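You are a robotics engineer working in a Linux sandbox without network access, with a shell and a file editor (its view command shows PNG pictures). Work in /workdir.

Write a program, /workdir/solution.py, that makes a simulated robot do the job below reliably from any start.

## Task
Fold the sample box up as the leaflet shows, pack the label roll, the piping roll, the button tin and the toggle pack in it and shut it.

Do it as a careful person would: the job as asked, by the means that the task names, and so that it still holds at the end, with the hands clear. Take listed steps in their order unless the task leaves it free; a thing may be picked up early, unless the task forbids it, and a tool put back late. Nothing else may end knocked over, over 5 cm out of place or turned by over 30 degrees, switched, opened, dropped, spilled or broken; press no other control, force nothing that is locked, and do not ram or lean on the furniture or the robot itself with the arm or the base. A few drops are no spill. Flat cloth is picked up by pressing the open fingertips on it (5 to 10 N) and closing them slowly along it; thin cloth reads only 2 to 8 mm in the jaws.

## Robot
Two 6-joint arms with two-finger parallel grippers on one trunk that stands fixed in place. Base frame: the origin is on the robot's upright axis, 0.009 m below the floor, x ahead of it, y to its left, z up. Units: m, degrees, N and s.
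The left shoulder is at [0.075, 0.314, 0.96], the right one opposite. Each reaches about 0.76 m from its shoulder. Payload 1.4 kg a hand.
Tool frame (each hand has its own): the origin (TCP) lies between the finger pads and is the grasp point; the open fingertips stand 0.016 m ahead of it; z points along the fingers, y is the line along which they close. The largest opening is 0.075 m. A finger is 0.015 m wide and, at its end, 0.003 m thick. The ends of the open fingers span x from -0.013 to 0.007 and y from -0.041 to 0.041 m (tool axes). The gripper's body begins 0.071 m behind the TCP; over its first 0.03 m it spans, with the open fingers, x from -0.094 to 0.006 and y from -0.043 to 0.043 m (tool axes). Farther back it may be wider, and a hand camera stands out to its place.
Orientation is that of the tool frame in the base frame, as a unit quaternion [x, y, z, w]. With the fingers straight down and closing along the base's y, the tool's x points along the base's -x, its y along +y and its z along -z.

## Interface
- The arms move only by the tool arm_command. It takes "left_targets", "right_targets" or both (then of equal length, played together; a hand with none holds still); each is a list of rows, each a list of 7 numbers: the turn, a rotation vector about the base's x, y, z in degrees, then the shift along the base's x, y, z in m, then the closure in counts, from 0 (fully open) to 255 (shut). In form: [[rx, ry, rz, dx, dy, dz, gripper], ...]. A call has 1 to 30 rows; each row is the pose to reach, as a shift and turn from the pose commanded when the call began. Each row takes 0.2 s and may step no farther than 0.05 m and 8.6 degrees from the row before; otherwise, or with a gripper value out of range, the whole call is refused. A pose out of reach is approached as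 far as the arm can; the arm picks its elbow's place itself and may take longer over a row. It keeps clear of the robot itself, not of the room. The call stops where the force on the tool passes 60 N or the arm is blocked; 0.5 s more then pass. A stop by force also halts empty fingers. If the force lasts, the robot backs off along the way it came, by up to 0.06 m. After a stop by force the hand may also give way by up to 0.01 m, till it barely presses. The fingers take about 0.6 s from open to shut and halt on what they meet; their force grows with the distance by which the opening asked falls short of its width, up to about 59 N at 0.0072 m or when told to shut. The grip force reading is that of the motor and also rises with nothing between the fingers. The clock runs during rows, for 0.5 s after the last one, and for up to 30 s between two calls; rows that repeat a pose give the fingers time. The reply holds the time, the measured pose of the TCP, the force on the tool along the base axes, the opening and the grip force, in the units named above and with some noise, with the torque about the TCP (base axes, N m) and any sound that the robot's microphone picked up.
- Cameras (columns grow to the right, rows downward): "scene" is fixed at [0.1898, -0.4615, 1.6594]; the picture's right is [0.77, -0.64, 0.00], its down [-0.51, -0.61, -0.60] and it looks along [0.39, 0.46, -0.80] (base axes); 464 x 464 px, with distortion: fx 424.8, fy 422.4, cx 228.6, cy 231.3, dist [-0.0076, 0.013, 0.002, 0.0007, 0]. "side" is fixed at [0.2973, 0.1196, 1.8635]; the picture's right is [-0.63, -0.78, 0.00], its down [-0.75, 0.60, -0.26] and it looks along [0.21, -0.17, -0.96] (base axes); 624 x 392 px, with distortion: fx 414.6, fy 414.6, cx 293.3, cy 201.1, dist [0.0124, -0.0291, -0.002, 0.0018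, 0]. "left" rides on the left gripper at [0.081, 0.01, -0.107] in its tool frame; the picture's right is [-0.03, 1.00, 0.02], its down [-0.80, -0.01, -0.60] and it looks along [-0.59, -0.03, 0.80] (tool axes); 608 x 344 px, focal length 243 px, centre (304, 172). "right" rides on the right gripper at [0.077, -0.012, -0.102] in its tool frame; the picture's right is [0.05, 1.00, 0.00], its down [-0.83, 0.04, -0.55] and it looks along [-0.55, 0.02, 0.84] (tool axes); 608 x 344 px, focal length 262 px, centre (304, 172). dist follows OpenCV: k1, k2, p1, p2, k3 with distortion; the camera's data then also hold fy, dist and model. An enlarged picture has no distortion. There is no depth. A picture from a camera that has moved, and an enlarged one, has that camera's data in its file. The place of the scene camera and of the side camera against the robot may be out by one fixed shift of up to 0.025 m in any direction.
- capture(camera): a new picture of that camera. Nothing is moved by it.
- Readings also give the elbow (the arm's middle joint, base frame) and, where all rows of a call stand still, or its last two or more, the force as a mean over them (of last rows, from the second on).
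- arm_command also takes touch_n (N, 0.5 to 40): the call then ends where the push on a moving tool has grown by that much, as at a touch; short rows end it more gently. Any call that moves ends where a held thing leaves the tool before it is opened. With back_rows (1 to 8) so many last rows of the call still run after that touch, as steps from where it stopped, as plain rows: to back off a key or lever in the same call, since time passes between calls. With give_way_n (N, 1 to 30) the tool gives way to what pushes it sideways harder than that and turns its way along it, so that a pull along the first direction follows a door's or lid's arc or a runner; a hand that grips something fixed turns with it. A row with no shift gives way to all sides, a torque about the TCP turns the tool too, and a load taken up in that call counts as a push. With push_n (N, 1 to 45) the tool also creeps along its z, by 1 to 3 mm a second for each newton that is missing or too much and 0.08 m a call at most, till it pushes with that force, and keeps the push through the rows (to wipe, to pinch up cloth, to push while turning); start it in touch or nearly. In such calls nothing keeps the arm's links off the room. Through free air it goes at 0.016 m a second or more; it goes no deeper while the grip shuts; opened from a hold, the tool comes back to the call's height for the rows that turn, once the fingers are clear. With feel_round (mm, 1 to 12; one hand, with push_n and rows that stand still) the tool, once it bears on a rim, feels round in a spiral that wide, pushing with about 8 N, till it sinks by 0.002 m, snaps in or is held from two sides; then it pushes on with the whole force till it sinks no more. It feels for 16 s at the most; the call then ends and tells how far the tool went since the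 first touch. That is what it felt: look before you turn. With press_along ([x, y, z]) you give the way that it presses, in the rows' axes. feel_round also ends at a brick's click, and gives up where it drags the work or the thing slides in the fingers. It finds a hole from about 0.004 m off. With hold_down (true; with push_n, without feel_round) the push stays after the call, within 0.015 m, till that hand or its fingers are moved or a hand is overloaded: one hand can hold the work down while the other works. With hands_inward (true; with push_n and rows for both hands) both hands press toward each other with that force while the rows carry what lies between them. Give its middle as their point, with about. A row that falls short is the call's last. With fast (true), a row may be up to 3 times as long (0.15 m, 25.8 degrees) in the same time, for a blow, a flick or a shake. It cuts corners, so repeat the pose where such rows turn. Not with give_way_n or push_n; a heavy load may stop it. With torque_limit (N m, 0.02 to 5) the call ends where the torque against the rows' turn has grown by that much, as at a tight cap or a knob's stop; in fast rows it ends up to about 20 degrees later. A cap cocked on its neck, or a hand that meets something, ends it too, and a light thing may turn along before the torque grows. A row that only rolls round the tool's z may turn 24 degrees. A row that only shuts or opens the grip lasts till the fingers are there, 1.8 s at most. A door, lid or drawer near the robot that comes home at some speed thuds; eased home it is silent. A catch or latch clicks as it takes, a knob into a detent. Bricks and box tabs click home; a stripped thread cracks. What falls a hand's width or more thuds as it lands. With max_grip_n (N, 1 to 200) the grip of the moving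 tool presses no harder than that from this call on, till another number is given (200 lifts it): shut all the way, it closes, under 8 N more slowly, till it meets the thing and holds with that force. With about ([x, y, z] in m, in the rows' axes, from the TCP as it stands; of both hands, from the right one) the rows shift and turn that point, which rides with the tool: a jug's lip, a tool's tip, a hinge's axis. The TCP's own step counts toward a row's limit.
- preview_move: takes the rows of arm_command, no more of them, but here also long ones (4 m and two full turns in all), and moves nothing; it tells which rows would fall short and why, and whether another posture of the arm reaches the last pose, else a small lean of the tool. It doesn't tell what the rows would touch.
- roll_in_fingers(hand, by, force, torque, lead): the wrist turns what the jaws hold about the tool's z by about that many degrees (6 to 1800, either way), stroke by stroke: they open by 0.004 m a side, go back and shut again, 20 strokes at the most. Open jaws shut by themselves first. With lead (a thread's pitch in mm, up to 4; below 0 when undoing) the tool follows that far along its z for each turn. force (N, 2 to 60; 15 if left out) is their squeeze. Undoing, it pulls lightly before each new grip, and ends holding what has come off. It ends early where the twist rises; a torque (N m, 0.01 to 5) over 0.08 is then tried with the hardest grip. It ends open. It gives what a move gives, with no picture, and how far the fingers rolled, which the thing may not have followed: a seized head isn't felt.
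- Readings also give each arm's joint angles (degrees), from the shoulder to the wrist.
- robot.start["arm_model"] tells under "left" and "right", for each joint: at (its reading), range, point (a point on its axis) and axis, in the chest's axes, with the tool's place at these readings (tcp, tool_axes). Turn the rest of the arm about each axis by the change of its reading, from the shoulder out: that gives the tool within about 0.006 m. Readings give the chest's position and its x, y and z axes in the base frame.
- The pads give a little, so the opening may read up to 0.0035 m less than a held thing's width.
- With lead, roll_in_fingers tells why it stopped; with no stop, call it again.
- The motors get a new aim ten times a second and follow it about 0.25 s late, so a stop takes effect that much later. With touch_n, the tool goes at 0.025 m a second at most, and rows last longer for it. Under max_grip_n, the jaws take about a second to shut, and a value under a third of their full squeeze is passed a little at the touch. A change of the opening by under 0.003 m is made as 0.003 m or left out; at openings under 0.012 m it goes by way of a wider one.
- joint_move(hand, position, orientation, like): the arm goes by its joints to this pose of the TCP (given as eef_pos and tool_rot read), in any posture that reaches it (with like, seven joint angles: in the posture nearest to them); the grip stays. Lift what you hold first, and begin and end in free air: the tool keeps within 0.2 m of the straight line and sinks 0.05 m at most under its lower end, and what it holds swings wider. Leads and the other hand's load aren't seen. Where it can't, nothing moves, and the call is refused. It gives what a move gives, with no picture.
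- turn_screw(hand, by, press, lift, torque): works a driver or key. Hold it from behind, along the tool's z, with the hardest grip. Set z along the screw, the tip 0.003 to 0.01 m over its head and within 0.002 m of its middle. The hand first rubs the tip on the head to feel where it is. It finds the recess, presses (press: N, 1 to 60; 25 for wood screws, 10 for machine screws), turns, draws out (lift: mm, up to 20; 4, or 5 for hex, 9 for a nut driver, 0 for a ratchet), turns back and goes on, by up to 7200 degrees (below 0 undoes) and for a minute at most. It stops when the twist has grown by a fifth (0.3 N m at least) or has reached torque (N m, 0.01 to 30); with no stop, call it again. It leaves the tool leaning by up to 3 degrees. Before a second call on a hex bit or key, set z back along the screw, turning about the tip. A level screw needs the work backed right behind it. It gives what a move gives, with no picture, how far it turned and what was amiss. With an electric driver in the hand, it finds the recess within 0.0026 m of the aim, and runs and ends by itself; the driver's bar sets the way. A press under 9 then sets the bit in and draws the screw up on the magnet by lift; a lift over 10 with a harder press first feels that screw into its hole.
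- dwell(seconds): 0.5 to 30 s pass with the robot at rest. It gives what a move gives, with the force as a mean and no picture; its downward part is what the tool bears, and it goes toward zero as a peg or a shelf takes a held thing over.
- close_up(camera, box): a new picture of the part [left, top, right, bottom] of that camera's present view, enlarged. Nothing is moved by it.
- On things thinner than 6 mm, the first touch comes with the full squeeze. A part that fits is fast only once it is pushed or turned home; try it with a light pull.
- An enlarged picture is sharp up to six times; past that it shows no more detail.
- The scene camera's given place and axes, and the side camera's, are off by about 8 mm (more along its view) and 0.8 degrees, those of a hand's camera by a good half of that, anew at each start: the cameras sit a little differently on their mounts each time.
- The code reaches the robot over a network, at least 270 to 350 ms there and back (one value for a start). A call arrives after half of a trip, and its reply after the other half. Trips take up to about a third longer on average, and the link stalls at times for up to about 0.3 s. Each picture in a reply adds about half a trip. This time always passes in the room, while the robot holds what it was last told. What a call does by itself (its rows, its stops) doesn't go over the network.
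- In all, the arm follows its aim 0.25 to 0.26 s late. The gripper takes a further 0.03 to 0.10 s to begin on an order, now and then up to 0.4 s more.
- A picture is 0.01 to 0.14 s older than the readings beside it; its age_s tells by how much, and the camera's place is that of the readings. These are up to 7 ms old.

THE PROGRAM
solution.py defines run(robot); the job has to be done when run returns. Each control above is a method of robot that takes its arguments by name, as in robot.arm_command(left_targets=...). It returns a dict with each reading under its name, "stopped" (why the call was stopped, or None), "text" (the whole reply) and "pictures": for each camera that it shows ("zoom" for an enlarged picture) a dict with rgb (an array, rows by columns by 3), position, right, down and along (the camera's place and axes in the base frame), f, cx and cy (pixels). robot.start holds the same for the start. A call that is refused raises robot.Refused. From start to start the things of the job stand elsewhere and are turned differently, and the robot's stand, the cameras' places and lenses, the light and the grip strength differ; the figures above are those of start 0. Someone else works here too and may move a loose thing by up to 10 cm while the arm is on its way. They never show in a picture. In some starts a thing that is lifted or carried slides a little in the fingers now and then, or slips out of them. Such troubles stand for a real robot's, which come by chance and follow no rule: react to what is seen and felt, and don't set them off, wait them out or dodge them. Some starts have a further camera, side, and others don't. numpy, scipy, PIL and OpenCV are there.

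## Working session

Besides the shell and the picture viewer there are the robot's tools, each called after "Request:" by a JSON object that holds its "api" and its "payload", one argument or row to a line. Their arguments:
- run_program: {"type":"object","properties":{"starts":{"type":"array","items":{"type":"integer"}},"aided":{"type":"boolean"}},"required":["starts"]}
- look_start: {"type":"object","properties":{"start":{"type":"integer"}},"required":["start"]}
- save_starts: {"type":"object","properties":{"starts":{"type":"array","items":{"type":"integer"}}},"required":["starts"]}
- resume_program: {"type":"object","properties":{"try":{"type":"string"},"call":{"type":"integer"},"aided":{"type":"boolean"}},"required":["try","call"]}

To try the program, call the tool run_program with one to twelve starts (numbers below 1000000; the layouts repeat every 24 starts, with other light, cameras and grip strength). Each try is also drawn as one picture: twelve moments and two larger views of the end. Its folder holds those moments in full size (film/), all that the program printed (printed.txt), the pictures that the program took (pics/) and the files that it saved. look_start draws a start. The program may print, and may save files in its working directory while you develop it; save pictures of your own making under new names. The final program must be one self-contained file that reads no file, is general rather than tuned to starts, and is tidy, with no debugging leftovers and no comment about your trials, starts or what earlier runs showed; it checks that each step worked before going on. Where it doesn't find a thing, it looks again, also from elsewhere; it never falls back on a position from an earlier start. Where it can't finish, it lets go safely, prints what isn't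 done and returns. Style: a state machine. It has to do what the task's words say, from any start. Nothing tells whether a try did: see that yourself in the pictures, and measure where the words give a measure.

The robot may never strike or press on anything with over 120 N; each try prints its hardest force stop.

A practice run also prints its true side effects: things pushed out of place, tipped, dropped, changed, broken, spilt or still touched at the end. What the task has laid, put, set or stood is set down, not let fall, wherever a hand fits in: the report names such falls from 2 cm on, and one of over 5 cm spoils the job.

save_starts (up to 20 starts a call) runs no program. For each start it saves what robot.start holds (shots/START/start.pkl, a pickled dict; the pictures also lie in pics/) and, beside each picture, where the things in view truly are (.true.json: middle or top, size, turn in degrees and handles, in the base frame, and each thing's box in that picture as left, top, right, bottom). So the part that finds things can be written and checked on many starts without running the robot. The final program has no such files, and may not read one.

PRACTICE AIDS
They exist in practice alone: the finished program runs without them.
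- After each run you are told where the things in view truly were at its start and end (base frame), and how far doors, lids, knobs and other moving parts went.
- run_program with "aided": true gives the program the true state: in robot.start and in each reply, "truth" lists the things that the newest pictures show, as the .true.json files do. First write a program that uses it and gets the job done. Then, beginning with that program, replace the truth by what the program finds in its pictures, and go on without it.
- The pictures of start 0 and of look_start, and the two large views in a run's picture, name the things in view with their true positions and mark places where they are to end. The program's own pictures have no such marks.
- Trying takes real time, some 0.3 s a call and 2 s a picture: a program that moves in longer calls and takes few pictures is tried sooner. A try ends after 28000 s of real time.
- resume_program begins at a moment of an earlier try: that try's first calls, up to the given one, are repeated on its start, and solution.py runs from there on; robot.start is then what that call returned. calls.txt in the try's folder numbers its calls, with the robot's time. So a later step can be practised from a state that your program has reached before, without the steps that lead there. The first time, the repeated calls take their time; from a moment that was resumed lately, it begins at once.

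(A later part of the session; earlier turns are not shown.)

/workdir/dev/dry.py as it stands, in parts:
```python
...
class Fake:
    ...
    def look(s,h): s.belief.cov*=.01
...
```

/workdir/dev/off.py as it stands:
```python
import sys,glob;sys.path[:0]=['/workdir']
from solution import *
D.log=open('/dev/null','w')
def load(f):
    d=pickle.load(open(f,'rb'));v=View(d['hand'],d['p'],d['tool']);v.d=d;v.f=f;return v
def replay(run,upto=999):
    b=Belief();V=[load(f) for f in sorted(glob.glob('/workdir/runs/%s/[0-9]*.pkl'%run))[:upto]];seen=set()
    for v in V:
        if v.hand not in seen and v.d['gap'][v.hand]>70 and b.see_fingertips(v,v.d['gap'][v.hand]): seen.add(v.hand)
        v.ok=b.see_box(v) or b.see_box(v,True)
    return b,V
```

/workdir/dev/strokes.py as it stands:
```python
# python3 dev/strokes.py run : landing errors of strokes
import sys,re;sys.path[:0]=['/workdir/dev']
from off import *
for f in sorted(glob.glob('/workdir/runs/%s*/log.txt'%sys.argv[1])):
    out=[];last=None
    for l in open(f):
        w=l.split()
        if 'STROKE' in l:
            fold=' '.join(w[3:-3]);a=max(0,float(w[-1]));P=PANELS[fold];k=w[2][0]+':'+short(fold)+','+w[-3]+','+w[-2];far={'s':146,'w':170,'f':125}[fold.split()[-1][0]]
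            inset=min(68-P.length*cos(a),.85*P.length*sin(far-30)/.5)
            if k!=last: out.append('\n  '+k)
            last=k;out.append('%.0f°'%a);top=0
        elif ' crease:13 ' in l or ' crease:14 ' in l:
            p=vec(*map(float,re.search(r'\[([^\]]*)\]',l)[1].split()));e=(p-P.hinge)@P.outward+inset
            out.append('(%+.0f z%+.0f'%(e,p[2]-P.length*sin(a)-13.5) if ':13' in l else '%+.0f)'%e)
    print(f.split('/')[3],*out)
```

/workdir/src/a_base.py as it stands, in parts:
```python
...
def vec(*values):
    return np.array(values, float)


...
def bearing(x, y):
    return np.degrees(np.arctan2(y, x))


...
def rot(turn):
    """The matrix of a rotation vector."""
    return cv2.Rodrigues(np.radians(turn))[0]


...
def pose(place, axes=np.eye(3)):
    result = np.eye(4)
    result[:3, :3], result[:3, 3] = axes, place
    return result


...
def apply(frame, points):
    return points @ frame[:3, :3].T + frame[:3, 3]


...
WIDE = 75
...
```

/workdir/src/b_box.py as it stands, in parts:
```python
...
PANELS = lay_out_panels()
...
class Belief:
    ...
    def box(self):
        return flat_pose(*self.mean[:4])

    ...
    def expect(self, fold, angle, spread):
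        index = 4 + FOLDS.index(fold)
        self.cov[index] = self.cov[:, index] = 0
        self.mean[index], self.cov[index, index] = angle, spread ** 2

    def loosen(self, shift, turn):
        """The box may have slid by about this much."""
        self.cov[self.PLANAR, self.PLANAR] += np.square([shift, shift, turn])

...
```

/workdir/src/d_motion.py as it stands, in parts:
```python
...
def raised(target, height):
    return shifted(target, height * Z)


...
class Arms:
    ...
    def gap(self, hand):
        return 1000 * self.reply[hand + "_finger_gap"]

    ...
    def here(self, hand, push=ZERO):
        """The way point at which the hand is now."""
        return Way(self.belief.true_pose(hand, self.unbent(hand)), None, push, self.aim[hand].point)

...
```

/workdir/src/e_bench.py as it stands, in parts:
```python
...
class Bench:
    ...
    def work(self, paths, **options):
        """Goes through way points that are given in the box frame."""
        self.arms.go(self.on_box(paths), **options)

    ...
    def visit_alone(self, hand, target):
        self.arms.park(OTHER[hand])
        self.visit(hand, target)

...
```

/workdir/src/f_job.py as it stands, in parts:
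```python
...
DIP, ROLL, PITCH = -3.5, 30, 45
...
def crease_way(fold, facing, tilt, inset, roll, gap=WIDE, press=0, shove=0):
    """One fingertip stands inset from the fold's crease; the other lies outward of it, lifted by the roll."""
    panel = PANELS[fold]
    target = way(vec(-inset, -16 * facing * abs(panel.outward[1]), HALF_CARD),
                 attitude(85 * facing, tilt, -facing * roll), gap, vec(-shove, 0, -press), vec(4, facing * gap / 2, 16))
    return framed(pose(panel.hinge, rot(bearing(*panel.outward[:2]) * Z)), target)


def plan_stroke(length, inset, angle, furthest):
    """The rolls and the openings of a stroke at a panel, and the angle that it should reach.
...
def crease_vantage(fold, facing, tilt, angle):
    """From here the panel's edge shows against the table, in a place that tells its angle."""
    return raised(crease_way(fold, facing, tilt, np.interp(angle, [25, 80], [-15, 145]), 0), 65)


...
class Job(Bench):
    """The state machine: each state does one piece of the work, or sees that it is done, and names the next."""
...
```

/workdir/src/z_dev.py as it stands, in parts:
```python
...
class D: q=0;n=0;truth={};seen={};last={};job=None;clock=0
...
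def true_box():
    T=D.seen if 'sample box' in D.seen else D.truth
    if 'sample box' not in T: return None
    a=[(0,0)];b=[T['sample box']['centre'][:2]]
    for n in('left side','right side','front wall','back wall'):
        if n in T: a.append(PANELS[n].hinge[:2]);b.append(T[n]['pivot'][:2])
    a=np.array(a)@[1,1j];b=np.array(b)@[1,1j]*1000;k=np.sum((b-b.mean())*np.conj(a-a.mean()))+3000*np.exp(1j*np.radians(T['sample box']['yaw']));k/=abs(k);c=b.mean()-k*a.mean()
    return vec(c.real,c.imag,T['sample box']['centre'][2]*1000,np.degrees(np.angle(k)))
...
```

```bash
cd /workdir && cat src/b_box.py
```

```text
# ----------------------------------------------------------------------------------------- the box

Panel = namedtuple("Panel", "parent hinge outward length outline")
HALF_CARD = 1.5


def lay_out_panels():
    """The panels of the flat blank, each after the one that it hangs on."""
    middle = {
        "floor": (None, 0, 1, [(86.45, -71.7), (86.45, 71.7)]),
        "front wall": ("floor", -71.7, -1, [(88.3, -118.6), (88.3, -76), (86.5, -71.7)]),
        "wall top": ("front wall", -118.6, -1, [(84, -125.2), (84, -118.6)]),
        "inner wall": ("wall top", -125.2, -1,
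                       [(30.5, -169), (31.5, -171.5), (64, -171.5), (65, -169), (81.2, -169), (84, -125.2)]),
        "back wall": ("floor", 71.7, 1, [(86.6, 71.7), (86.6, 118.3)]),
        "lid": ("back wall", 118.3, 1, [(83, 118.3), (83, 251.5)]),
        "flap": ("lid", 251.5, 1, [(77, 251.5), (65.5, 289.7)]),
    }
    paired = {
        "side": ("floor", (86.45, 0), X, [(86.45, -68.3), (133.9, -68.3), (133.9, 68.3), (86.45, 68.3)]),
        "front ear": ("side", (110, -68.3), -Y,
                      [(90, -68.3), (90, -126.7), (122, -126.7), (132, -107.4), (132, -68.3)]),
        "back ear": ("side", (110, 68.3), Y, [(90, 68.3), (132, 68.3), (132, 102.5), (122, 121.5), (90, 121.5)]),
        "wing": ("lid", (81.7, 192), X,
                 [(81.7, 124.6), (91, 127.5), (99, 133), (107, 143), (121, 167), (121, 229), (81.7, 243.5)]),
    }
    panels = {}

    def add(name, parent, hinge, outward, outline):
        outline = np.c_[outline, np.zeros(len(outline))]
        panels[name] = Panel(parent, hinge, outward, ((outline - hinge) @ outward).max(), outline)

    for name, (parent, y, sense, half) in middle.items():
        add(name, parent, y * Y, sense * Y, np.r_[half, vec(*half[::-1]) * [-1, 1]])
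    for (side, sense), (name, (parent, hinge, outward, outline)) in product(FLANK.items(), paired.items()):
        add(f"{side} {name}", parent if parent in middle else f"{side} {parent}", vec(*hinge, 0) * [sense, 1, 1],
            outward * [sense, 1, 1], vec(*outline[::sense]) * [sense, 1])
    return panels


def sample_edges():
    """Points along both rims of every panel's edges: panel number, place, direction and face."""
    rows = []
    for number, panel in enumerate(PANELS.values()):
        for start, end in zip(panel.outline, np.roll(panel.outline, -1, 0)):
            count = int(norm(end - start) / 5)
            for index, face in product(range(count), (1, -1)):
                place = start + (end - start) * (index + 0.5) / count + face * HALF_CARD * Z
                rows.append((number, place, unit(end - start), face * Z))
    return [np.array(column) for column in zip(*rows)]


FLANK = {"right": 1, "left": -1}
PANELS = lay_out_panels()
FOLDS = list(PANELS)[1:]
EDGE_PANEL, EDGE_PLACE, EDGE_ALONG, EDGE_FACE = sample_edges()
EDGE_OUT = np.cross(EDGE_ALONG, Z)


def fold_pose(panel, angle):
    turn = rot(angle * vec(panel.outward[1], -panel.outward[0], 0))
    return pose(panel.hinge - turn @ panel.hinge, turn)


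def panel_poses(floor, angles):
    """Where each panel is, given the floor's pose and the angles of the folds."""
    poses = {"floor": floor}
    for name, angle in zip(FOLDS, angles):
        poses[name] = poses[PANELS[name].parent] @ fold_pose(PANELS[name], angle)
    return np.array(list(poses.values()))


def folded(name, place, *angles):
    """Where a place of the flat blank gets to, given the angles of the folds from the floor out to its panel."""
    for angle in reversed(angles):
        place, name = apply(fold_pose(PANELS[name], angle), place), PANELS[name].parent
    return place


# ------------------------------------------------------------------------------------------ seeing

class View:
    """A picture of a hand camera, with the pose that the arm read when it was taken."""

    def __init__(self, hand, picture, tool):
        self.hand, self.tool = hand, tool
        self.rgb = picture["rgb"].astype(np.float32)
        self.focal, self.centre = picture["f"], vec(picture["cx"], picture["cy"]) - 0.5
        self.size = vec(*self.rgb.shape[1::-1])
        left, _, right = np.linalg.svd(np.c_[picture["right"], picture["down"], picture["along"]])
        self.mount = inv(tool) @ pose(1000 * vec(*picture["position"]), left @ right)
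        smooth = cv2.GaussianBlur(self.rgb, (0, 0), 0.8) + 4
        like_table = np.log(cv2.blur(smooth, (9, 9))) @ vec(-1, 2.4, -1)
        white = np.median(smooth[like_table >= np.percentile(like_table, 82)], axis=0)
        self.colour = smooth / white
        self.warmth = (self.rgb / white) @ vec(1, -0.5, -0.5)
        self.card = (np.log(self.colour) @ vec(2, -1, -1) > 0.28) & (self.colour[..., 0] > 0.25)
        self.dark = ~self.card & (self.colour[..., 1] < 0.5)

    def pixels(self, points):
        """The pixels of points that are given in the camera's frame."""
        return self.centre + self.focal * points[..., :2] / np.maximum(points[..., 2:], 10)

    def shows(self, pixels, border=2):
        return ((pixels >= border) & (pixels <= self.size - 1 - border)).all(-1)


def sample(image, pixels, order=1):
    return map_coordinates(image, [pixels[..., 1], pixels[..., 0]], order=order, mode="nearest")


def silhouette(view, poses, shrink=1):
    """The mask that the panels, posed in the camera's frame, cover in the picture."""
    mask = np.zeros(view.card[::shrink, ::shrink].shape, np.uint8)
    for frame, panel in zip(poses, PANELS.values()):
        corners = view.pixels(apply(frame, panel.outline)) / shrink
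        cv2.fillPoly(mask, [np.round(8 * corners).astype(np.int32)], 1, shift=3)
    return mask > 0


def edge_points(poses, chosen, places=EDGE_PLACE):
    frames = poses[EDGE_PANEL[chosen]]
    return np.einsum("nij,nj->ni", frames[:, :3, :3], places[chosen]) + frames[:, :3, 3]


def match_outline(view, poses, reach):
    """Seeks the card's edge within reach pixels across the outline that the model should show.

    Gives the edge samples that were matched, their normals, the pixels found and how many were sought.
    """
    every = np.arange(len(EDGE_PANEL))
    points = edge_points(poses, every)
    along, out, face = (edge_points(poses, every, EDGE_PLACE + step) - points
                        for step in (EDGE_ALONG, EDGE_OUT, EDGE_FACE))
    pixels = view.pixels(points)
    normals = unit(view.pixels(points + along) - pixels + 1e-9)[:, ::-1] * [1, -1]
    normals *= np.sign(((view.pixels(points + out + face) - pixels) * normals).sum(1))[:, None]
    covered = silhouette(view, poses)
    free = ~(sample(covered, pixels + 2 * normals, 0) | sample(covered, pixels + 6 * normals, 0))
    grazed = (points * out).sum(1) * (points * face).sum(1) < 0
    hidden = sample(view.dark, pixels + 4 * normals, 0) | sample(view.dark, pixels - 4 * normals, 0)
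    chosen = every[grazed & free & ~hidden & view.shows(pixels, 5) & (points[:, 2] > 30)]
    pixels, normals = pixels[chosen], normals[chosen]

    offsets = np.arange(-reach - 2, reach + 2.1, 0.5)
    lines = pixels[:, None] + offsets[:, None] * normals[:, None]
    fall = -2 * gaussian_filter1d(sample(view.warmth, lines), 2, axis=1, order=1)
    beyond = lines + 4 * normals[:, None]
    usable = view.shows(lines) & (abs(offsets) <= reach) & ~sample(view.dark | view.card, beyond, 0)
    best = np.clip(np.argmax(fall * usable * np.exp(-0.5 * (offsets / reach) ** 2), 1), 1, len(offsets) - 2)
    rows = np.arange(len(best))
    before, peak, after = (fall[rows, best + step] for step in (-1, 0, 1))
    fine = np.clip(0.5 * (before - after) / np.minimum(before - 2 * peak + after, -1e-6), -1, 1)
    found = pixels + (offsets[best] + 0.5 * fine)[:, None] * normals
    good = (peak > 0.012) & usable[rows, best]
    return chosen[good], normals[good], found[good], len(chosen)


def find_fingertip(view, tip):
    """The pixel of a fingertip that is expected at this point of the tool, or None."""
    side, from_tool = np.sign(tip[1]), inv(view.mount)
    across, along = side * np.arange(-16, 16, 0.1), np.arange(-40, 35, 0.2)
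    grid = view.pixels(apply(from_tool, tip + along[:, None, None] * Z + across[:, None] * Y)).astype(np.float32)
    patch = cv2.remap(view.rgb.max(2), grid[..., 0], grid[..., 1], cv2.INTER_CUBIC)
    finger_level, ground_level = np.percentile(patch[:20], 8), np.median(patch[-150:])
    for _ in range(2):
        dark = cv2.morphologyEx((patch < (finger_level + ground_level) / 2).astype(np.uint8), cv2.MORPH_OPEN,
                                cv2.getStructuringElement(cv2.MORPH_ELLIPSE, (11, 11)))
        labels = cv2.connectedComponents(dark)[1]
        if not labels[0].any():
            return None
        finger = labels == np.bincount(labels[0][labels[0] > 0]).argmax()
        end = np.nonzero(finger.any(1))[0].max()
        if not 110 <= end <= len(along) - 20:
            return None
        middle = int(np.nonzero(finger[end - 25:end - 8])[1].mean())
        finger_level = np.median(patch[end - 55:end - 25][finger[end - 55:end - 25]])
        ground_level = np.percentile(patch[end - 20:end + 18, max(0, middle - 35):middle + 35], 65)
    rows = np.arange(end - 110, end - 20)
    rise = gaussian_filter1d(patch[rows], 5, axis=1, order=1)
    rim = len(across) - 1 - finger[rows, ::-1].argmax(1)
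    rim = np.argmax(rise * (abs(np.arange(len(across)) - rim[:, None]) <= 10), 1)
    straight = np.ones(len(rows), bool)
    for tolerance in (8, 5, 3):
        line = np.polyfit(rows[straight] - rows.mean(), rim[straight], 1)
        straight = abs(np.polyval(line, rows - rows.mean()) - rim) < tolerance
        if straight.mean() < 0.7:
            return None
    if not 15 < finger[end - 25:end - 8].sum(1).mean() < 62:
        return None
    return view.pixels(apply(from_tool, tip + vec(0, across[0] + side * (0.1 * line[1] - 3.6), along[end])))


def error_modes(hand, tool):
    """The ways in which the tool's true pose departs from its reading, one column each, at their usual size."""
    joints = joints_for(hand, tool)
    _, pivots, axes = chain(hand, joints)
    by_joint = np.r_[np.radians(np.cross(axes, tool[:3, 3] - pivots)).T, axes.T]
    by_base = np.eye(6)
    by_base[:3, 3:] = np.radians(np.cross(np.eye(3), tool[:3, 3] - pivots[0])).T
    ripples = [by_joint * vec(1, 1, 1, 2, 2, 2) * 0.14 * np.exp(-((joints - centre) / 30) ** 2)
               for centre in range(-150, 181, 30)]
    return np.hstack([by_joint * vec(1, 1, 1, 2, 2, 2), by_base * vec(3, 3, 3, 0.3, 0.3, 0.3),
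                      by_joint * weight_torques(hand, joints) * vec(0, 0.1, 0.2, 1, 2, 0), *ripples])


class Belief:
    """One Kalman filter over the box's pose and folds, the cameras' mounts and the arms' reading errors."""

    BOX, PLANAR, MODES = 4 + len(FOLDS), [0, 1, 3], 90
    JITTER = vec(0.5, 0.5, 0.5, 0.25, 0.25, 0.25)

    def __init__(self):
        spread = [80, 100, 12, 180] + [0.2] * len(FOLDS)
        self.mount, self.arm = {}, {}
        for hand in SIDE:
            self.mount[hand] = np.arange(6) + len(spread)
            self.arm[hand] = np.arange(self.MODES) + len(spread) + 6
            spread += [7, 5, 7, 0.4, 0.4, 0.4] + [1] * self.MODES
        self.mean = np.zeros(len(spread))
        self.mean[:3] = 450, 0, 740
        self.cov = np.diag(np.square(spread))

    @property
    def box(self):
        return flat_pose(*self.mean[:4])

    @property
    def table(self):
        return self.mean[2] - HALF_CARD

    def angle(self, fold):
        return self.mean[4 + FOLDS.index(fold)]

    def doubt(self, fold):
        return np.sqrt(np.diag(self.cov)[4 + FOLDS.index(fold)])

    def expect(self, fold, angle, spread):
        index = 4 + FOLDS.index(fold)
        self.cov[index] = self.cov[:, index] = 0
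        self.mean[index], self.cov[index, index] = angle, spread ** 2

    def loosen(self, shift, turn):
        """The box may have slid by about this much."""
        self.cov[self.PLANAR, self.PLANAR] += np.square([shift, shift, turn])

    def unsettle(self, folds, spread):
        """Those of these folds that have been bent may have given by about this much."""
        for fold in folds:
            if self.angle(fold) > 10 and self.doubt(fold) < spread:
                self.expect(fold, self.angle(fold), spread)

    def true_pose(self, hand, read):
        return nudge(read, error_modes(hand, read) @ self.mean[self.arm[hand]])

    def reading_for(self, hand, true):
        read = true
        for _ in range(2):
            read = nudge(true, -error_modes(hand, read) @ self.mean[self.arm[hand]])
        return read

    def camera(self, view):
        return self.true_pose(view.hand, view.tool) @ nudge(view.mount, self.mean[self.mount[view.hand]])

    def see_fingertips(self, view, gap):
        """Learns how the camera sits on the hand from where both fingertips show."""
        tips = vec(*[(6, side * (gap / 2 + 1.9), 16) for side in (-1, 1)])
        found = [find_fingertip(view, tip) for tip in tips]
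        if any(pixel is None for pixel in found):
            return False
        index = self.mount[view.hand]

        def predict(error):
            return view.pixels(apply(inv(nudge(view.mount, error)), tips - [[0, -0.6, 0], [0, 0.6, 0]])).ravel()

        error, cov = self.mean[index], self.cov[np.ix_(index, index)]
        for _ in range(3):
            slope = np.transpose([predict(error + 0.01 * step) - predict(error) for step in np.eye(6)]) / 0.01
            surprise = np.ravel(found) - predict(error) + slope @ (error - self.mean[index])
            weight = inv(slope @ cov @ slope.T + 0.1 * np.eye(4))
            gain = self.cov[:, index] @ slope.T @ weight
            error = self.mean[index] + gain[index] @ surprise
        if surprise @ weight @ surprise > 25:
            return False
        self.mean += gain @ surprise
        self.cov -= gain @ slope @ self.cov[index]
        return True

    def see_box(self, view, search=False):
        """Fits the box's outline in the view and, if that succeeds, learns from it."""
        pick = np.eye(len(self.mean))
        link = np.vstack([pick[:self.BOX], pick[self.mount[view.hand]],
                          error_modes(view.hand, view.tool) @ pick[self.arm[view.hand]]])
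        prior, cov = link @ self.mean, link @ self.cov @ link.T
        cov[-6:, -6:] += np.diag(self.JITTER ** 2)
        fit = OutlineFit(view, prior, cov)
        starts = fit.likely_starts() if search else fit.fold_starts()
        quality, state, left_over = max((fit.refine(start) for start in starts), key=fit.credit)
        if quality < 0.7:
            return False
        gain = self.cov @ link.T @ inv(cov)
        self.mean += gain @ (state - prior)
        self.cov -= gain @ (cov - left_over) @ gain.T
        self.cov = (self.cov + self.cov.T) / 2
        return True


class OutlineFit:
    """Fits a state (box pose, folds, mount error, tool error) with a Gaussian prior to one view."""

    def __init__(self, view, prior, cov):
        self.view, self.prior, self.cov = view, prior, cov

    def poses(self, state):
        camera = nudge(self.view.tool, state[-6:]) @ nudge(self.view.mount, state[-12:-6])
        return panel_poses(inv(camera) @ flat_pose(*state[:4]), state[4:-12])

    def overlap(self, state):
        model, card = silhouette(self.view, self.poses(state), 4), self.view.card[::4, ::4]
        return np.count_nonzero(model & card) / (1 + np.count_nonzero(model & ~self.view.dark[::4, ::4] | card))

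    def credit(self, result):
        """A fit's quality, less a little for folds that are not where they were expected."""
        quality, state, _ = result
        surprise = abs(state - self.prior)[4:Belief.BOX] / np.sqrt(np.diag(self.cov))[4:Belief.BOX]
        return quality - 0.015 * min(surprise.max(), 4)

    def fold_starts(self):
        """The prior, and the same with the folds that are in doubt anywhere from flat to beyond their prior."""
        spread = np.sqrt(np.diag(self.cov))
        spread[:4] = spread[Belief.BOX:] = spread[spread < 6] = 0
        furthest = np.where(spread, self.prior + spread, 0)
        parts = np.linspace(0, 1, int(np.ceil(furthest.max() / 9)))
        return [self.prior, *(np.where(spread, part * furthest, self.prior) for part in parts)]

    def likely_starts(self):
        """A few states whose silhouettes cover the card well, found by random search."""
        random = np.random.default_rng(0)
        spread = np.sqrt(np.diag(self.cov)) * (np.arange(len(self.prior)) < Belief.BOX)

        def best(states, count):
            return sorted(states, key=self.overlap)[-count:]

        def around(state, scale, count):
            return [state, *(state + scale * random.normal(size=(count, len(state))))]

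        starts = best(around(self.prior, spread, 600), 24)
        for scale, kept in ((30, 24), (20, 20), (15, 16), (12, 12), (8, 8), (5, 6), (3, 5)):
            scale = np.minimum(spread / 2, np.where(np.arange(len(spread)) == 3, scale / 2, scale))
            starts = best([best(around(start, scale, 25), 1)[0] for start in starts], kept)
        return starts

    def refine(self, state):
        """Gives the share of the outline that fits, the fitted state and its covariance."""
        view, stiffness, prior = self.view, inv(self.cov), self.prior.copy()
        prior[4:Belief.BOX] = state[4:Belief.BOX]
        for reach in (36, 26, 18, 12, 8, 5, 4, 4):
            chosen, normals, found, sought = match_outline(view, self.poses(state), reach)
            if len(chosen) < 25:
                return 0, state, self.cov

            def misses(trial):
                return ((found - view.pixels(edge_points(self.poses(trial), chosen))) * normals).sum(1)

            miss = misses(state)
            slope = np.transpose([miss - misses(state + 0.01 * step) for step in np.eye(len(state))]) / 0.01
            move = np.zeros(len(state))
            for _ in range(4):
                weight = (1 + ((miss - slope @ move) / (0.25 * reach)) ** 2) ** -1.5 / (0.4 * reach) ** 2
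                information = slope.T @ (slope * weight[:, None]) + stiffness
                move = np.linalg.solve(information, slope.T @ (weight * miss) + stiffness @ (prior - state))
            state = state + move
        return np.count_nonzero(abs(miss - slope @ move) < 2) / max(sought, 50), state, inv(information)
```

```bash
cd /workdir && cat src/d_motion.py; sed -n '/^def attitude/,/^$/p' src/a_base.py
```

```text
# ------------------------------------------------------------------------------------------ moving

Way = namedtuple("Way", "tool gap push point")
Way.__doc__ = "A true pose of the tool, its opening (None: as it is) and the force that a point of it exerts."
FLEX = vec(0.1, 0.135, 0.11, 0, 0, 0)  # how much each link bends unseen, as a part of what its joint gives
MOST_LEAD = 14  # by which a joint's command may lie beyond the joint


def way(place, axes, gap=None, push=ZERO, point=TIP):
    """The way point that puts a point of the tool at a place."""
    return Way(pose(place - axes @ point, axes), gap, push, point)


def framed(frame, target):
    return target._replace(tool=frame @ target.tool, push=frame[:3, :3] @ target.push)


def shifted(target, shift):
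    return target._replace(tool=pose(shift) @ target.tool, push=ZERO)


def raised(target, height):
    return shifted(target, height * Z)


def giving(hand, joints, target):
    """How far each joint gives under the way point's force."""
    angles = np.degrees(levers(hand, joints, target.point) @ target.push / JOINT_STIFFNESS)
    return angles / max(1, abs(angles).max() / MOST_LEAD)


class Arms:
    """Moves the soft arms along true poses, allowing for joint friction and for the forces wanted."""

    def __init__(self, robot, belief):
        self.robot, self.belief = robot, belief
        self.reply = robot.start
        self.command = {hand: self.read(hand) for hand in SIDE}
        self.aim = {hand: Way(self.read(hand), WIDE, ZERO, TIP) for hand in SIDE}
        self.heard, self.stopped_at = "", {}

    def call(self, control, **arguments):
        reply = getattr(self.robot, control)(**arguments)
        self.heard += "".join(line for line in reply["text"].splitlines() if "heard" in line)
        if "left_eef_pos" in reply:
            self.reply = reply
        return reply

    def read(self, hand):
        axes = Rotation.from_quat(self.reply[hand + "_tool_rot"]).as_matrix()
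        return pose(1000 * vec(*self.reply[hand + "_eef_pos"]), axes)

    def gap(self, hand):
        return 1000 * self.reply[hand + "_finger_gap"]

    def unbent(self, hand):
        """What the hand would read where it is, if its load did not bend the links."""
        joints = joints_for(hand, self.read(hand))
        return chain(hand, joints - FLEX * giving(hand, joints, self.aim[hand]))[0]

    def here(self, hand, push=ZERO):
        """The way point at which the hand is now."""
        return Way(self.belief.true_pose(hand, self.unbent(hand)), None, push, self.aim[hand].point)

    def view(self, hand):
        return View(hand, self.call("capture", camera=hand)["pictures"][hand], self.read(hand))

    def wait(self, seconds):
        self.call("dwell", seconds=seconds)

    def jaws(self, hand, gap, force=200):
        """Opens or shuts the jaws on the spot and gives the opening that they come to."""
        self.aim[hand] = self.aim[hand]._replace(gap=gap)
        self.play([{hand: (self.command[hand], gap)}], max_grip_n=force)
        return self.gap(hand)

    def go(self, paths, step=25, turn=5, rest=1, **options):
        """Takes each hand through its way points; two hands keep time with each other."""
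        aims = {hand: [self.aim[hand]] for hand in paths}
        for targets in zip(*paths.values()):
            legs = {}
            for hand, target in zip(paths, targets):
                start = aims[hand][-1]
                tool = self.belief.reading_for(hand, target.tool)
                legs[hand] = start, target._replace(tool=tool, gap=start.gap if target.gap is None else target.gap)
            count = max(max(strides(start.tool, end.tool, step, turn), int(norm(end.push - start.push) / 2.5))
                        for start, end in legs.values())
            for (hand, (start, end)), part in product(legs.items(), np.arange(1, count + 1) / count):
                aims[hand].append(Way(blend(start.tool, end.tool, part), start.gap + part * (end.gap - start.gap),
                                      start.push + part * (end.push - start.push), end.point))
        commands = [self.commands_for(hand, path[1:]) for hand, path in aims.items()]
        rows = [dict(zip(aims, row)) for row in zip(*commands)]
        self.aim.update({hand: path[-1] for hand, path in aims.items()})
        self.play(rows + rows[-1:] * rest, **options)

    def follow(self, paths, limit):
        """Goes through way points against a load, of up to limit, that it learns from how the hands lag."""
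        for targets in zip(*paths.values()):
            pushed = {}
            for hand, target in zip(paths, targets):
                aim, read = self.aim[hand], self.unbent(hand)
                arms = levers(hand, joints_for(hand, read), aim.point)
                give = 1000 * arms.T @ (arms / JOINT_STIFFNESS[:, None])
                push = aim.push + 0.7 * np.linalg.solve(give, apply(aim.tool, aim.point) - apply(read, aim.point))
                pushed[hand] = [target._replace(push=push * limit / max(limit, norm(push)))]
            self.go(pushed, step=6)

    def commands_for(self, hand, aims):
        """The commands under which the joints come to these aims against their friction and the load."""
        commands, last, sense = [], joints_for(hand, self.read(hand)), np.zeros(6)
        least = min(0, slack(hand, self.aim[hand].tool), slack(hand, self.read(hand))) - 2
        for aim in aims:
            if slack(hand, aim.tool) < least:
                raise Trouble(f"the {hand} hand cannot reach its work")
            joints = joints_for(hand, aim.tool)
            load = giving(hand, joints, aim)
            joints += FLEX * load
            moved = abs(joints - last) > 0.1
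            sense[moved], last[moved] = np.sign(joints - last)[moved], joints[moved]
            friction = vec(0.3, 0.3, 0.62, 0.5, 0.55, 0.5)
            friction += abs(weight_torques(hand, joints)) * vec(0, 0.11, 0, 0.4, 0, 0)
            lead = sense * friction + load - vec(0, 0.17, 0.13, 0, 0, 0)
            commands.append((chain(hand, np.clip(joints + lead, *JOINT_RANGE))[0], aim.gap))
        return commands

    def play(self, rows, **options):
        """Sends rows of commanded poses and openings, and takes them up again after a stop."""
        stops = 0
        pressing = {hand: (self.command[hand], aim.gap) for hand, aim in self.aim.items() if aim.push.any()}
        while rows:
            rows = self.divided(rows, *((15, 3) if stops else (49, 7.5)))
            targets = {hand + "_targets": [self.row(hand, *row[hand]) for row in rows[:30]] for hand in rows[0]}
            reply = self.call("arm_command", **targets, **options)
            if not reply["stopped"] and "out of reach" not in reply["text"]:
                self.command.update({hand: tool for hand, (tool, _) in rows[:30][-1].items()})
                rows = rows[30:]
                continue
            stops += 1
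            self.stopped_at = {hand: self.read(hand) for hand in SIDE}
            for hand in SIDE:
                self.settle(hand)
            if stops > 3 or "out of reach" in reply["text"]:
                self.aim.update({hand: Way(self.read(hand), self.aim[hand].gap, ZERO, TIP) for hand in SIDE})
                raise Trouble("an arm could not follow its path")
            done = next((int(word) for word in reply["stopped"].split() if word.isdigit()), 1)
            rows = [{**pressing, **row} for row in rows[min(done, len(rows)) - 1:]]

    def divided(self, rows, step, turn):
        result, last = [], dict(self.command)
        for row in rows:
            count = max(strides(last[hand], tool, step, turn) for hand, (tool, _) in row.items())
            result += [{hand: (blend(last[hand], tool, part), gap) for hand, (tool, gap) in row.items()}
                       for part in np.arange(1, count + 1) / count]
            last = {hand: tool for hand, (tool, _) in row.items()}
        return result

    def row(self, hand, tool, gap):
        change = change_between(self.command[hand], tool)
        return np.r_[change[3:], change[:3] / 1000, 255 * np.clip(1 - gap / WIDE, 0, 1)].tolist()

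    def settle(self, hand):
        """Makes the pose that the hand reads its commanded one."""
        tool = self.command[hand] = self.read(hand)
        with suppress(self.robot.Refused):
            self.call("joint_move", hand=hand, position=(tool[:3, 3] / 1000).tolist(),
                      orientation=Rotation.from_matrix(tool[:3, :3]).as_quat().tolist(),
                      like=self.reply[hand + "_joint angles"])

    def travel(self, hand, target, height=75, step=40):
        """Goes to a way point with the fingertips at least this high over the table on the way."""
        if not self.aim[hand].push.any() and strides(self.read(hand), self.aim[hand].tool, 10, 3) > 1:
            self.settle(hand)
        start = self.here(hand)
        ends = [raised(end, max(0, self.belief.table + height - apply(end.tool, TIP)[2])) for end in (start, target)]
        lowest = min(end.tool[2, 3] for end in ends)
        tools = [chain(hand, joints)[0] for joints in np.linspace(*[joints_for(hand, end.tool) for end in ends], 7)]
        swing = [raised(target._replace(tool=tool), max(0, lowest - tool[2, 3])) for tool in tools[1:]]
        self.go({hand: [start, ends[0], *swing, target]}, step=step, turn=7)

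    def park(self, hand, height=90):
        spot = way(vec(270, 370 * SIDE[hand], self.belief.table + 185), attitude(-12 * SIDE[hand], -3))
        if norm(change_between(self.here(hand).tool, spot.tool)) > 25:
            self.travel(hand, spot, height)


def attitude(heading, tilt=0.0, lean=0.0):
    """The axes of a tool that points down, its camera looking towards the heading.
```

```bash
cd /workdir && W=130 M=125 ./rg 099 7 60 175 | grep -v "crease:1[04] "; python3 dev/strokes.py 099 | head -70
```

```text
60 SIGHT button tin 0.68 [301.3 368.1] [3.3 2.1]
62 SEE l q0.97 m[0 -1 0] e[5 2 1 0]
63 hold:3 l[3 43 4] g75/0 F[0 0 -3] | box[440 130 735 104 0]
64 hold:4 l[3 42 6] g75/0 F[0 0 -8]
65 carry:30 l[-18 41 10] g75/0 F[-4 2 -8] | box[424 -92 735 104 0]
66 release:1 l[-18 41 10] g75/0 F[-4 2 -8]
68 SEE l q0.98 m[1 26 -3] e[2 5 0 1]
70 SEE l q0.98 m[0 0 0] e[2 5 0 1]
70 BRING False [426. -88. 104.] r[22,14,19,35] all 15 crowd 29
70 STROKE right left side 1 8 -0
73 SEE r q1.00 m[3 0 1] e[4 3 0 0]
76 crease:19 r[-74 -1 3] g62/24 F[4 0 -36] | box[424 -94 735 104 0]
77 crease:20 r[-32 -15 7] g43/0 F[11 0 -36] | box[420 -39 735 105 0]
79 crease:23 r[-102 -1 65] g75/0 | box[424 -60 735 103 0]
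80 MISS r q0.43 m[0 0 0] e[3 -30 0 1] ls+18
80 SEE r q1.00 m[-30 8 0] e[7 1 0 0]
80 STROKE right left side 1 8 -1
83 crease:19 r[-71 2 4] g64/29 F[4 0 -36] | box[425 -63 735 103 0]
84 crease:20 r[-26 -15 8] g45/0 F[11 0 -36] | box[423 -5 735 104 0]
86 crease:23 r[-103 -2 67] g75/0 | box[427 -27 735 102 0]
87 MISS r q0.43 m[0 0 0] e[4 -32 0 1] ls+19
87 SEE r q1.00 m[-32 6 0] e[6 1 -1 0]
87 STROKE right left side 1 16 0
90 crease:19 r[-73 1 4] g62/23 F[4 0 -36] | box[428 -30 735 102 0]
91 crease:20 r[-24 -13 9] g43/0 F[11 0 -36] | box[423 32 735 104 0]
93 crease:23 r[-104 -1 66] g75/0 | box[428 7 735 101 0]
94 MISS r q0.45 m[0 0 0] e[5 -33 -1 1] ls+18
94 SEE r q0.99 m[-32 4 0] e[6 0 -1 0]
94 STROKE right left side 1 24 0
97 crease:19 r[-72 3 4] g63/24 F[4 0 -36] | box[429 4 735 101 0]
98 crease:20 r[-23 -10 9] g45/0 F[11 0 -36] | box[423 65 735 102 0]
100 crease:23 r[-102 -1 68] g75/0 | box[430 39 735 99 0]
101 SEE r q0.80 m[-17 -5 -1] e[-2 -18 0 1] ls+31
103 MISS r q0.69 m[0 0 0] e[-2 -18 0 1] ls+31
103 SEE r q0.88 m[-16 7 1] e[3 -1 0 0] ls+25
104 hold:3 r[-4 44 5] g75/0 F[0 0 -3]
105 hold:4 r[-4 43 7] g75/0 F[0 0 -8]
106 carry:30 r[-3 45 4] g75/0 F[-4 1 -8] | box[400 -97 735 95 0]
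107 release:1 r[-3 45 4] g75/1 F[-4 1 -8]
109 SEE r q0.91 m[-15 -1 2] e[3 1 -2 0] ls+24
109 BRING False [403. -97. 95.] r[17,8,37,41] all 9 crowd 4
109 STROKE right left side 1 8 24
111 SEE r q0.89 m[4 1 0] e[4 -3 -2 0] ls+16
114 crease:19 r[-66 -1 3] g65/9 F[4 0 -27]
115 crease:20 r[-60 -4 5] g55/0 F[4 0 -27]
118 SEE r q1.00 m[-2 2 0] e[5 0 -2 0]
118 STROKE right right side -1 8 -0
120 SEE r q0.98 m[1 4 0] e[8 -1 -2 0]
123 crease:19 r[76 -2 7] g60/18 F[-4 0 -36]
124 crease:20 r[51 -4 7] g45/0 F[-11 0 -36] | box[403 -132 735 93 0]
126 crease:23 r[102 3 66] g75/0 | box[404 -128 735 94 0]
127 MISS r q0.29 m[0 0 0] e[4 30 -2 0] rs+18
127 SEE r q0.97 m[29 4 0] e[9 0 -2 0]
127 STROKE right right side -1 8 -0
130 crease:19 r[73 -1 6] g62/18 F[-4 0 -36] | box[403 -126 735 94 0]
131 crease:20 r[49 -4 7] g45/0 F[-11 0 -36] | box[407 -154 735 93 0]
133 crease:23 r[101 1 68] g75/0 | box[406 -148 735 94 0]
134 SEE r q0.74 m[10 1 0] e[6 10 -2 -1] rs+40
134 STROKE right right side -1 8 41
136 SEE r q0.87 m[13 1 1] e[9 -3 -2 0] rs+15
139 crease:19 r[68 -1 8] g67/12 F[-4 0 -27] | rs=2
140 crease:20 r[67 -2 8] g53/0 F[-4 0 -27] | rs=0
142 crease:23 r[90 2 64] g75/0 | box[407 -152 735 93 0]
143 SEE r q0.98 m[1 1 0] e[8 -1 -2 0]
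143 STROKE right right side -1 8 1
146 crease:19 r[73 0 6] g63/18 F[-4 0 -36] | box[407 -150 735 93 0]
147 crease:20 r[48 -4 7] g45/0 F[-11 0 -36] | box[411 -183 735 92 0]
149 crease:23 r[104 2 65] g75/0 | box[411 -176 735 93 0]
150 MISS r q0.69 m[0 0 0] e[4 23 -2 0] rs+19
150 SEE r q1.00 m[24 3 0] e[8 -1 -2 0]
150 STROKE right left side 1 8 -0
152 SEE r q0.99 m[-1 -1 0] e[7 0 -2 0]
155 crease:19 r[-73 2 3] g64/23 F[4 0 -36] | box[411 -180 735 93 0]
156 crease:20 r[-32 -22 6] g45/0 F[11 0 -36] | box[418 -122 735 95 0]
158 crease:23 r[-103 1 66] g75/0 | box[414 -143 735 92 0]
159 MISS r q0.43 m[0 0 0] e[4 -33 -2 1] ls+19
159 SEE r q1.00 m[-32 4 0] e[8 -1 -2 0]
159 STROKE right right side -1 8 -1
161 SEE r q0.99 m[0 1 0] e[9 -1 -2 0]
164 crease:19 r[71 -2 6] g64/23 F[-4 0 -36]
165 crease:20 r[47 -5 7] g46/0 F[-11 0 -36] | box[417 -172 735 92 0]
167 crease:23 r[102 1 67] g75/0 | box[416 -164 735 93 0]
168 SEE r q0.99 m[20 -1 0] e[8 0 -2 0]
168 STROKE right right side -1 8 0
171 crease:19 r[72 -2 6] g63/18 F[-4 0 -36] | rs=2
172 crease:20 r[49 -7 7] g44/0 F[-11 0 -36] | rs=0 box[420 -194 735 92 0]
174 crease:23 r[102 2 65] g75/0 | box[419 -188 735 93 0]
175 MISS r q0.65 m[0 0 0] e[5 24 -2 0] rs+19
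175 SEE r q0.99 m[25 2 0] e[8 0 -2 0]

099_start0 
  r:rs,1,24 0° (-1 z-4 +1) 1° (+0 z-3 +1) 10° (-2 z-3 -0) 13° (-1 z-3 +1) 28° (-2 z+1 +1) 44° (-2 z-2 +0) 
  l:ls,-1,8 0° (-3 z-4 +1) 15° (-0 z-3 +1) 
  l:ls,-1,16 26° (-2 z-1 -0) 39° (-1 z-0 +1) 
  l:lw,1,0 0° (-2 z-2 +3) 23° (-1 z-1 +1) 34° (+1 z-0 +1) 61° (+3 z-1 +2) 
  r:rw,1,24 0° (-5 z-4 +2) 15° (-4 z-2 -3) 37° (-4 z-8 -1) 
  l:f,-1,8 0° (-1 z-2 +3) 8° (-0 z-4 -0) 14° (-2 z-2 +0) 34° (-1 z-1 +1)
099_start3 
  r:ls,1,16 0° (-2 z-4 +0) 18° (-2 z-3 +0) 33° (-1 z-3 +1) 52° (+0 z-3 +1) 
  r:rs,-1,8 0° (-4 z-4 +0) 19° (-2 z-3 -0) 36° (-3 z-2 -1) 54° (-0 z-2 +1) 
  l:rw,-1,8 0° (-2 z-2 +0) 22° (-2 z-1 +1) 33° (+0 z-2 +1) 73° (-1 z-0 +0) 
  l:lw,1,0 0° (+2 z-0 +2) 8° (+1 z-3 +0) 15° (-2 z+0 +1) 36° (-0 z-1 +2) 92° (-2 z-1 +0) 
  l:f,-1,8 0° (-1 z-4 +0) 23° (+0 z-2 +2) 36° (-0 z-2 +1)
099_start7 
  r:ls,1,8 0° (+0 z-2 +3) 0° (-2 z-2 +1) 
  r:ls,1,16 0° (+1 z-4 +2) 
  r:ls,1,24 0° (-2 z-6 +1) 
  r:ls,1,8 24° (+2 z-10 +4) 
  r:rs,-1,8 0° (-6 z-4 +3) 0° (-3 z-4 +2) 41° (+8 z-22 +11) 1° (-4 z-2 +0) 
  r:ls,1,8 0° (-1 z-4 +1) 
  r:rs,-1,8 0° (-4 z-6 -1) 0° (-5 z-2 +0)
099_start8 
  l:ls,-1,8 0° (-4 z-4 +2) 21° (-4 z-3 -2) 0° (-1 z-0 +2) 21° (-4 z-2 -1) 12° (-1 z+1 +0) 31° (-2 z-2 -1) 46° (+1 z-4 +1) 
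  l:rs,1,8 0° (-3 z-6 +1) 14° (-2 z-3 -1) 31° (-2 z-1 -0) 51° (-0 z-1 +1) 
  l:lw,1,0 0° (+0 z+0 +3) 9° (+0 z-1 +2) 26° (-1 z-1 +1) 48° (+2 z-2 +1) 44° (+2 z+1 +2) 
  r:rw,1,24 0° (-7 z-6 +3) 22° (-4 z-2 -2) 33° (-2 z-4 +1) 
  l:f,-1,16 0° (-4 z-6 +2) 
  l:f,-1,8 11° (-4 z-4 +0) 29° (-3 z-3 -1) 42° (+3 z-5 +2) 40° (-1 z-0 +1)
```

View /workdir/runs/099_start7/film.png

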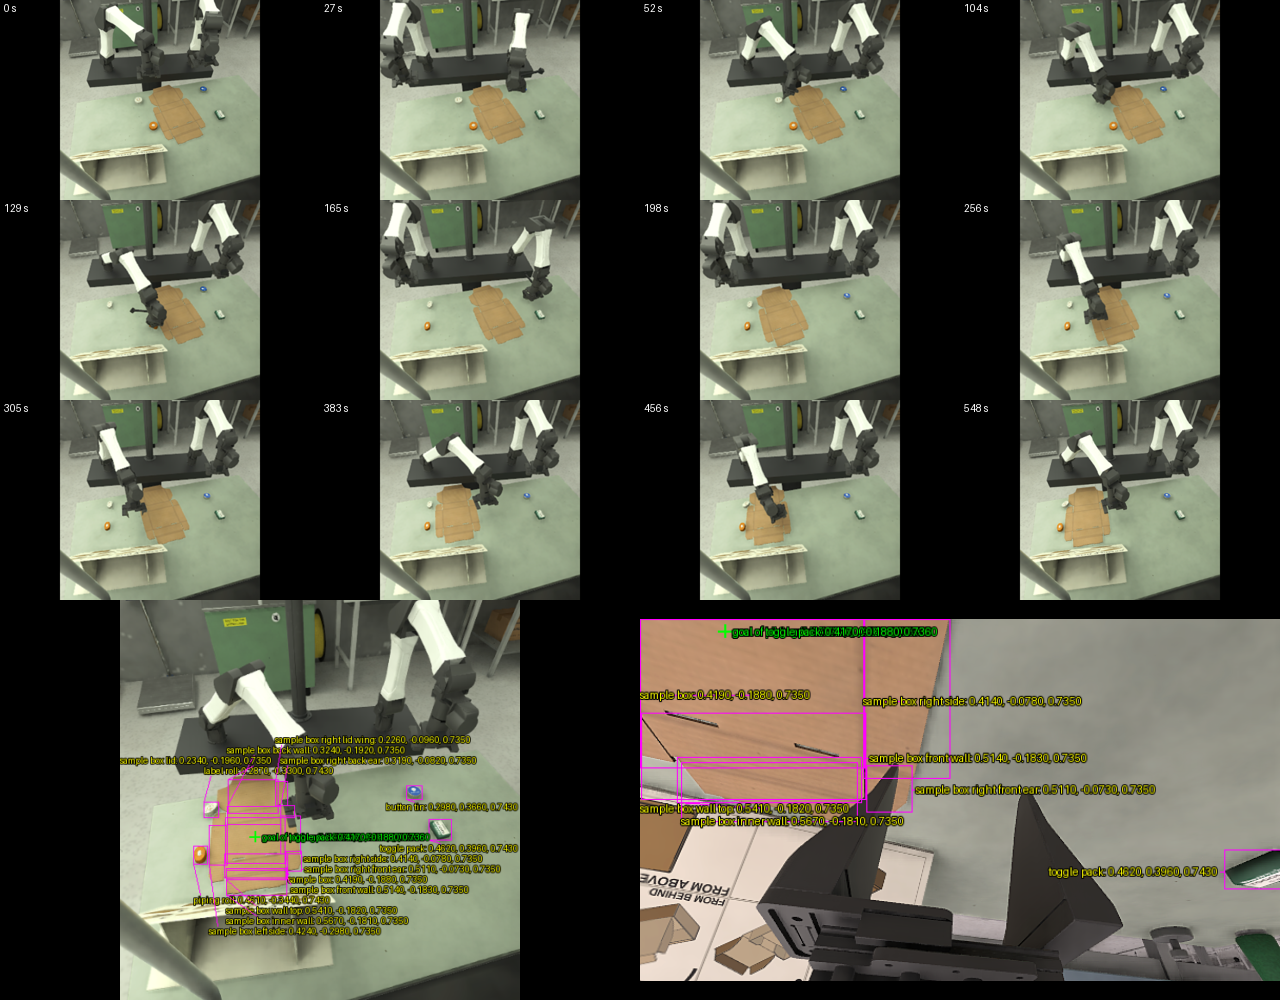

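```bash
cd /workdir
cat > src/z_exp.py <<'E'
def tr(self,hand,stance,tag):
    a=self.arms;p=PANELS[stance[0]];F=inv(self.belief.box@pose(p.hinge,rot(bearing(*p.outward[:2])*Z)));T=F@a.here(hand).tool;g=a.gap(hand)
    A,B=[apply(T,vec(4,s*stance[1]*g/2,16)) for s in(1,-1)];tb=true_box();f=F[:3,:3]@vec(*a.reply[hand+'_contact_force'])
    if tag=='0': D.tb=tb
    print(D.n,'TR',tag,'roll%.1f'%np.degrees(np.arcsin((B-A)[2]/g)),'A%.1f,%.1f B%.1f'%(A[0],A[2],B[0]),'g%.1f/%.0f'%(g,a.reply[hand+'_finger_force']),'F',f.round().astype(int),'ang%.1f'%D.truth[stance[0]]['now'],'slid%.0f'%(F[:3,:3]@(tb-D.tb)[:3])[0],file=D.log)
def trial(self,hand,stance,press,shove,dip=DIP):
    arms,belief,fold=self.arms,self.belief,stance[0];panel=PANELS[fold];inset=68-panel.length
    print(D.n,'TR TRIAL',stance,press,shove,dip,file=D.log)
    self.visit_alone(hand,crease_vantage(*stance,0))
    at=lambda *s:crease_way(*stance,inset,*s)
    self.work({hand:[raised(at(0),h) for h in(60,12)]});self.work({hand:[at(dip+1),at(dip+1,WIDE,4)]},step=6);tr(self,hand,stance,'0')
    inset=(panel.hinge-apply(inv(belief.box)@arms.here(hand).tool,at(0).point))@panel.outward
    rolls,gaps,_=plan_stroke(panel.length,inset,0,146)
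    self.work({hand:[at(dip,WIDE,press)]});tr(self,hand,stance,'p')
    self.work({hand:[at(dip,g,press,min(4,shove)) for g in np.arange(gaps[0],WIDE-2,3.5)[::-1]]});tr(self,hand,stance,'c')
    for r in np.arange(dip,14,2.):
        self.work({hand:[at(r,np.interp(r,rolls,gaps),press,shove)]},rest=0);tr(self,hand,stance,'r%.0f'%r)
    self.work({hand:[at(10,WIDE,15),raised(at(5),25),crease_vantage(*stance,0)]});belief.loosen(20,4);belief.expect(fold,D.truth[fold]['now'],1);self.look(hand)
def exp(self):
    trial(self,'right',('left side',1,8),36,11)
    trial(self,'right',('left side',1,8),36,4)
    return 'x'
Job.exp=exp
E
./build "resume='099_start7/state70',ticks=1,state='exp'"
```

```text
(no output)
```

Request:
{"api": "resume_program", "payload": {
  "try": "099_start7",
  "call": 70,
  "aided": true
}}

```text
start 7: the program ran to its end; ended at 255 s after 35 calls; force stops 0; side effects: none; picture: runs/100_start7/film.png
truly, at the start (base frame, m): sample box middle [0.438, 0.131, 0.735], turned 104.0 degrees; label roll middle [0.278, -0.112, 0.743]; sample box inside top [0.436, 0.131, 0.736], turned 104.0 degrees; piping roll middle [0.493, -0.031, 0.743]; button tin middle [0.231, 0.362, 0.743], turned 156.0 degrees; toggle pack middle [0.462, 0.396, 0.743], turned -172.0 degrees; sample box left lid wing middle [0.279, -0.011, 0.735], turned to 0.0 degrees (shut 90.0, open 0.0); sample box left back ear middle [0.372, 0.002, 0.735], turned to 0.0 degrees (shut 90.0, open 0.0); sample box lid middle [0.258, 0.087, 0.735], turned to -0.0 degrees (shut 90.0, open 0.0); sample box lid flap middle [0.175, 0.066, 0.735], turned to -0.0 degrees (shut 90.0, open 0.0); sample box back wall middle [0.345, 0.108, 0.735], turned to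 -0.0 degrees (shut 90.0, open 0.0); sample box right back ear middle [0.319, 0.215, 0.735], turned to 0.0 degrees (shut 90.0, open 0.0); sample box left side middle [0.464, 0.024, 0.735], turned to 0.0 degrees (shut 90.0, open 0.0); sample box right lid wing middle [0.231, 0.183, 0.735], turned to 0.0 degrees (shut 90.0, open 0.0); sample box right side middle [0.411, 0.238, 0.735], turned to 0.0 degrees (shut 90.0, open 0.0); sample box right front ear middle [0.506, 0.262, 0.735], turned to -0.0 degrees (shut 90.0, open 0.0)
truly, at the end (base frame, m): sample box middle [0.418, -0.065, 0.735], turned 103.0 degrees; label roll middle [0.295, -0.301, 0.743]; sample box inside top [0.417, -0.065, 0.736], turned 103.0 degrees; piping roll middle [0.458, -0.303, 0.743]; button tin middle [0.298, 0.366, 0.743], turned 92.0 degrees; toggle pack middle [0.462, 0.396, 0.743], turned -172.0 degrees; sample box left side middle [0.442, -0.172, 0.735], turned to 0.0 degrees (shut 90.0, open 0.0); sample box left back ear middle [0.35, -0.193, 0.735], turned to 0.1 degrees (shut 90.0, open 0.0); sample box left front ear middle [0.537, -0.151, 0.735], turned to 0.0 degrees (shut 90.0, open 0.0); sample box front wall middle [0.511, -0.044, 0.735], turned to 0.2 degrees (shut 90.0, open 0.0); sample box back wall middle [0.325, -0.086, 0.735], turned to 0.0 degrees (shut 90.0, open 0.0); sample box wall top middle [0.538, -0.038, 0.735], turned to -0.0 degrees (shut 90.0, open 0.0); sample box left lid wing middle [0.256, -0.203, 0.735], turned to 0.0 degrees (shut 90.0, open 0.0); sample box inner wall middle [0.563, -0.033, 0.735], turned to -0.0 degrees (shut 90.0, open 0.0); leaflet middle [0.705, -0.208, 0.866], turned -91.0 degrees; sample box lid middle [0.238, -0.105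, 0.735], turned to -0.1 degrees (shut 90.0, open 0.0)
truly, parts that move: sample box left lid wing turns from 90 (shut) to 0 (open) degrees: 0 at the start, 0 to 0 on the way, 0 at the end; sample box left back ear turns from 90 (shut) to 0 (open) degrees: 0 at the start, 0 to 0.1 on the way, 0.1 at the end; sample box lid turns from 90 (shut) to 0 (open) degrees: -0 at the start, -0.1 to -0 on the way, -0.1 at the end; sample box lid flap turns from 90 (shut) to 0 (open) degrees: -0 at the start, -0 to -0 on the way, -0 at the end; sample box back wall turns from 90 (shut) to 0 (open) degrees: -0 at the start, -0 to 0.1 on the way, 0 at the end; sample box right back ear turns from 90 (shut) to 0 (open) degrees: 0 at the start, 0 to 0 on the way, 0 at the end; sample box left side turns from 90 (shut) to 0 (open) degrees: 0 at the start, 0 to 15.2 on the way, 0 at the end; sample box right lid wing turns from 90 (shut) to 0 (open) degrees: 0 at the start, 0 to 0 on the way, 0 at the end
```

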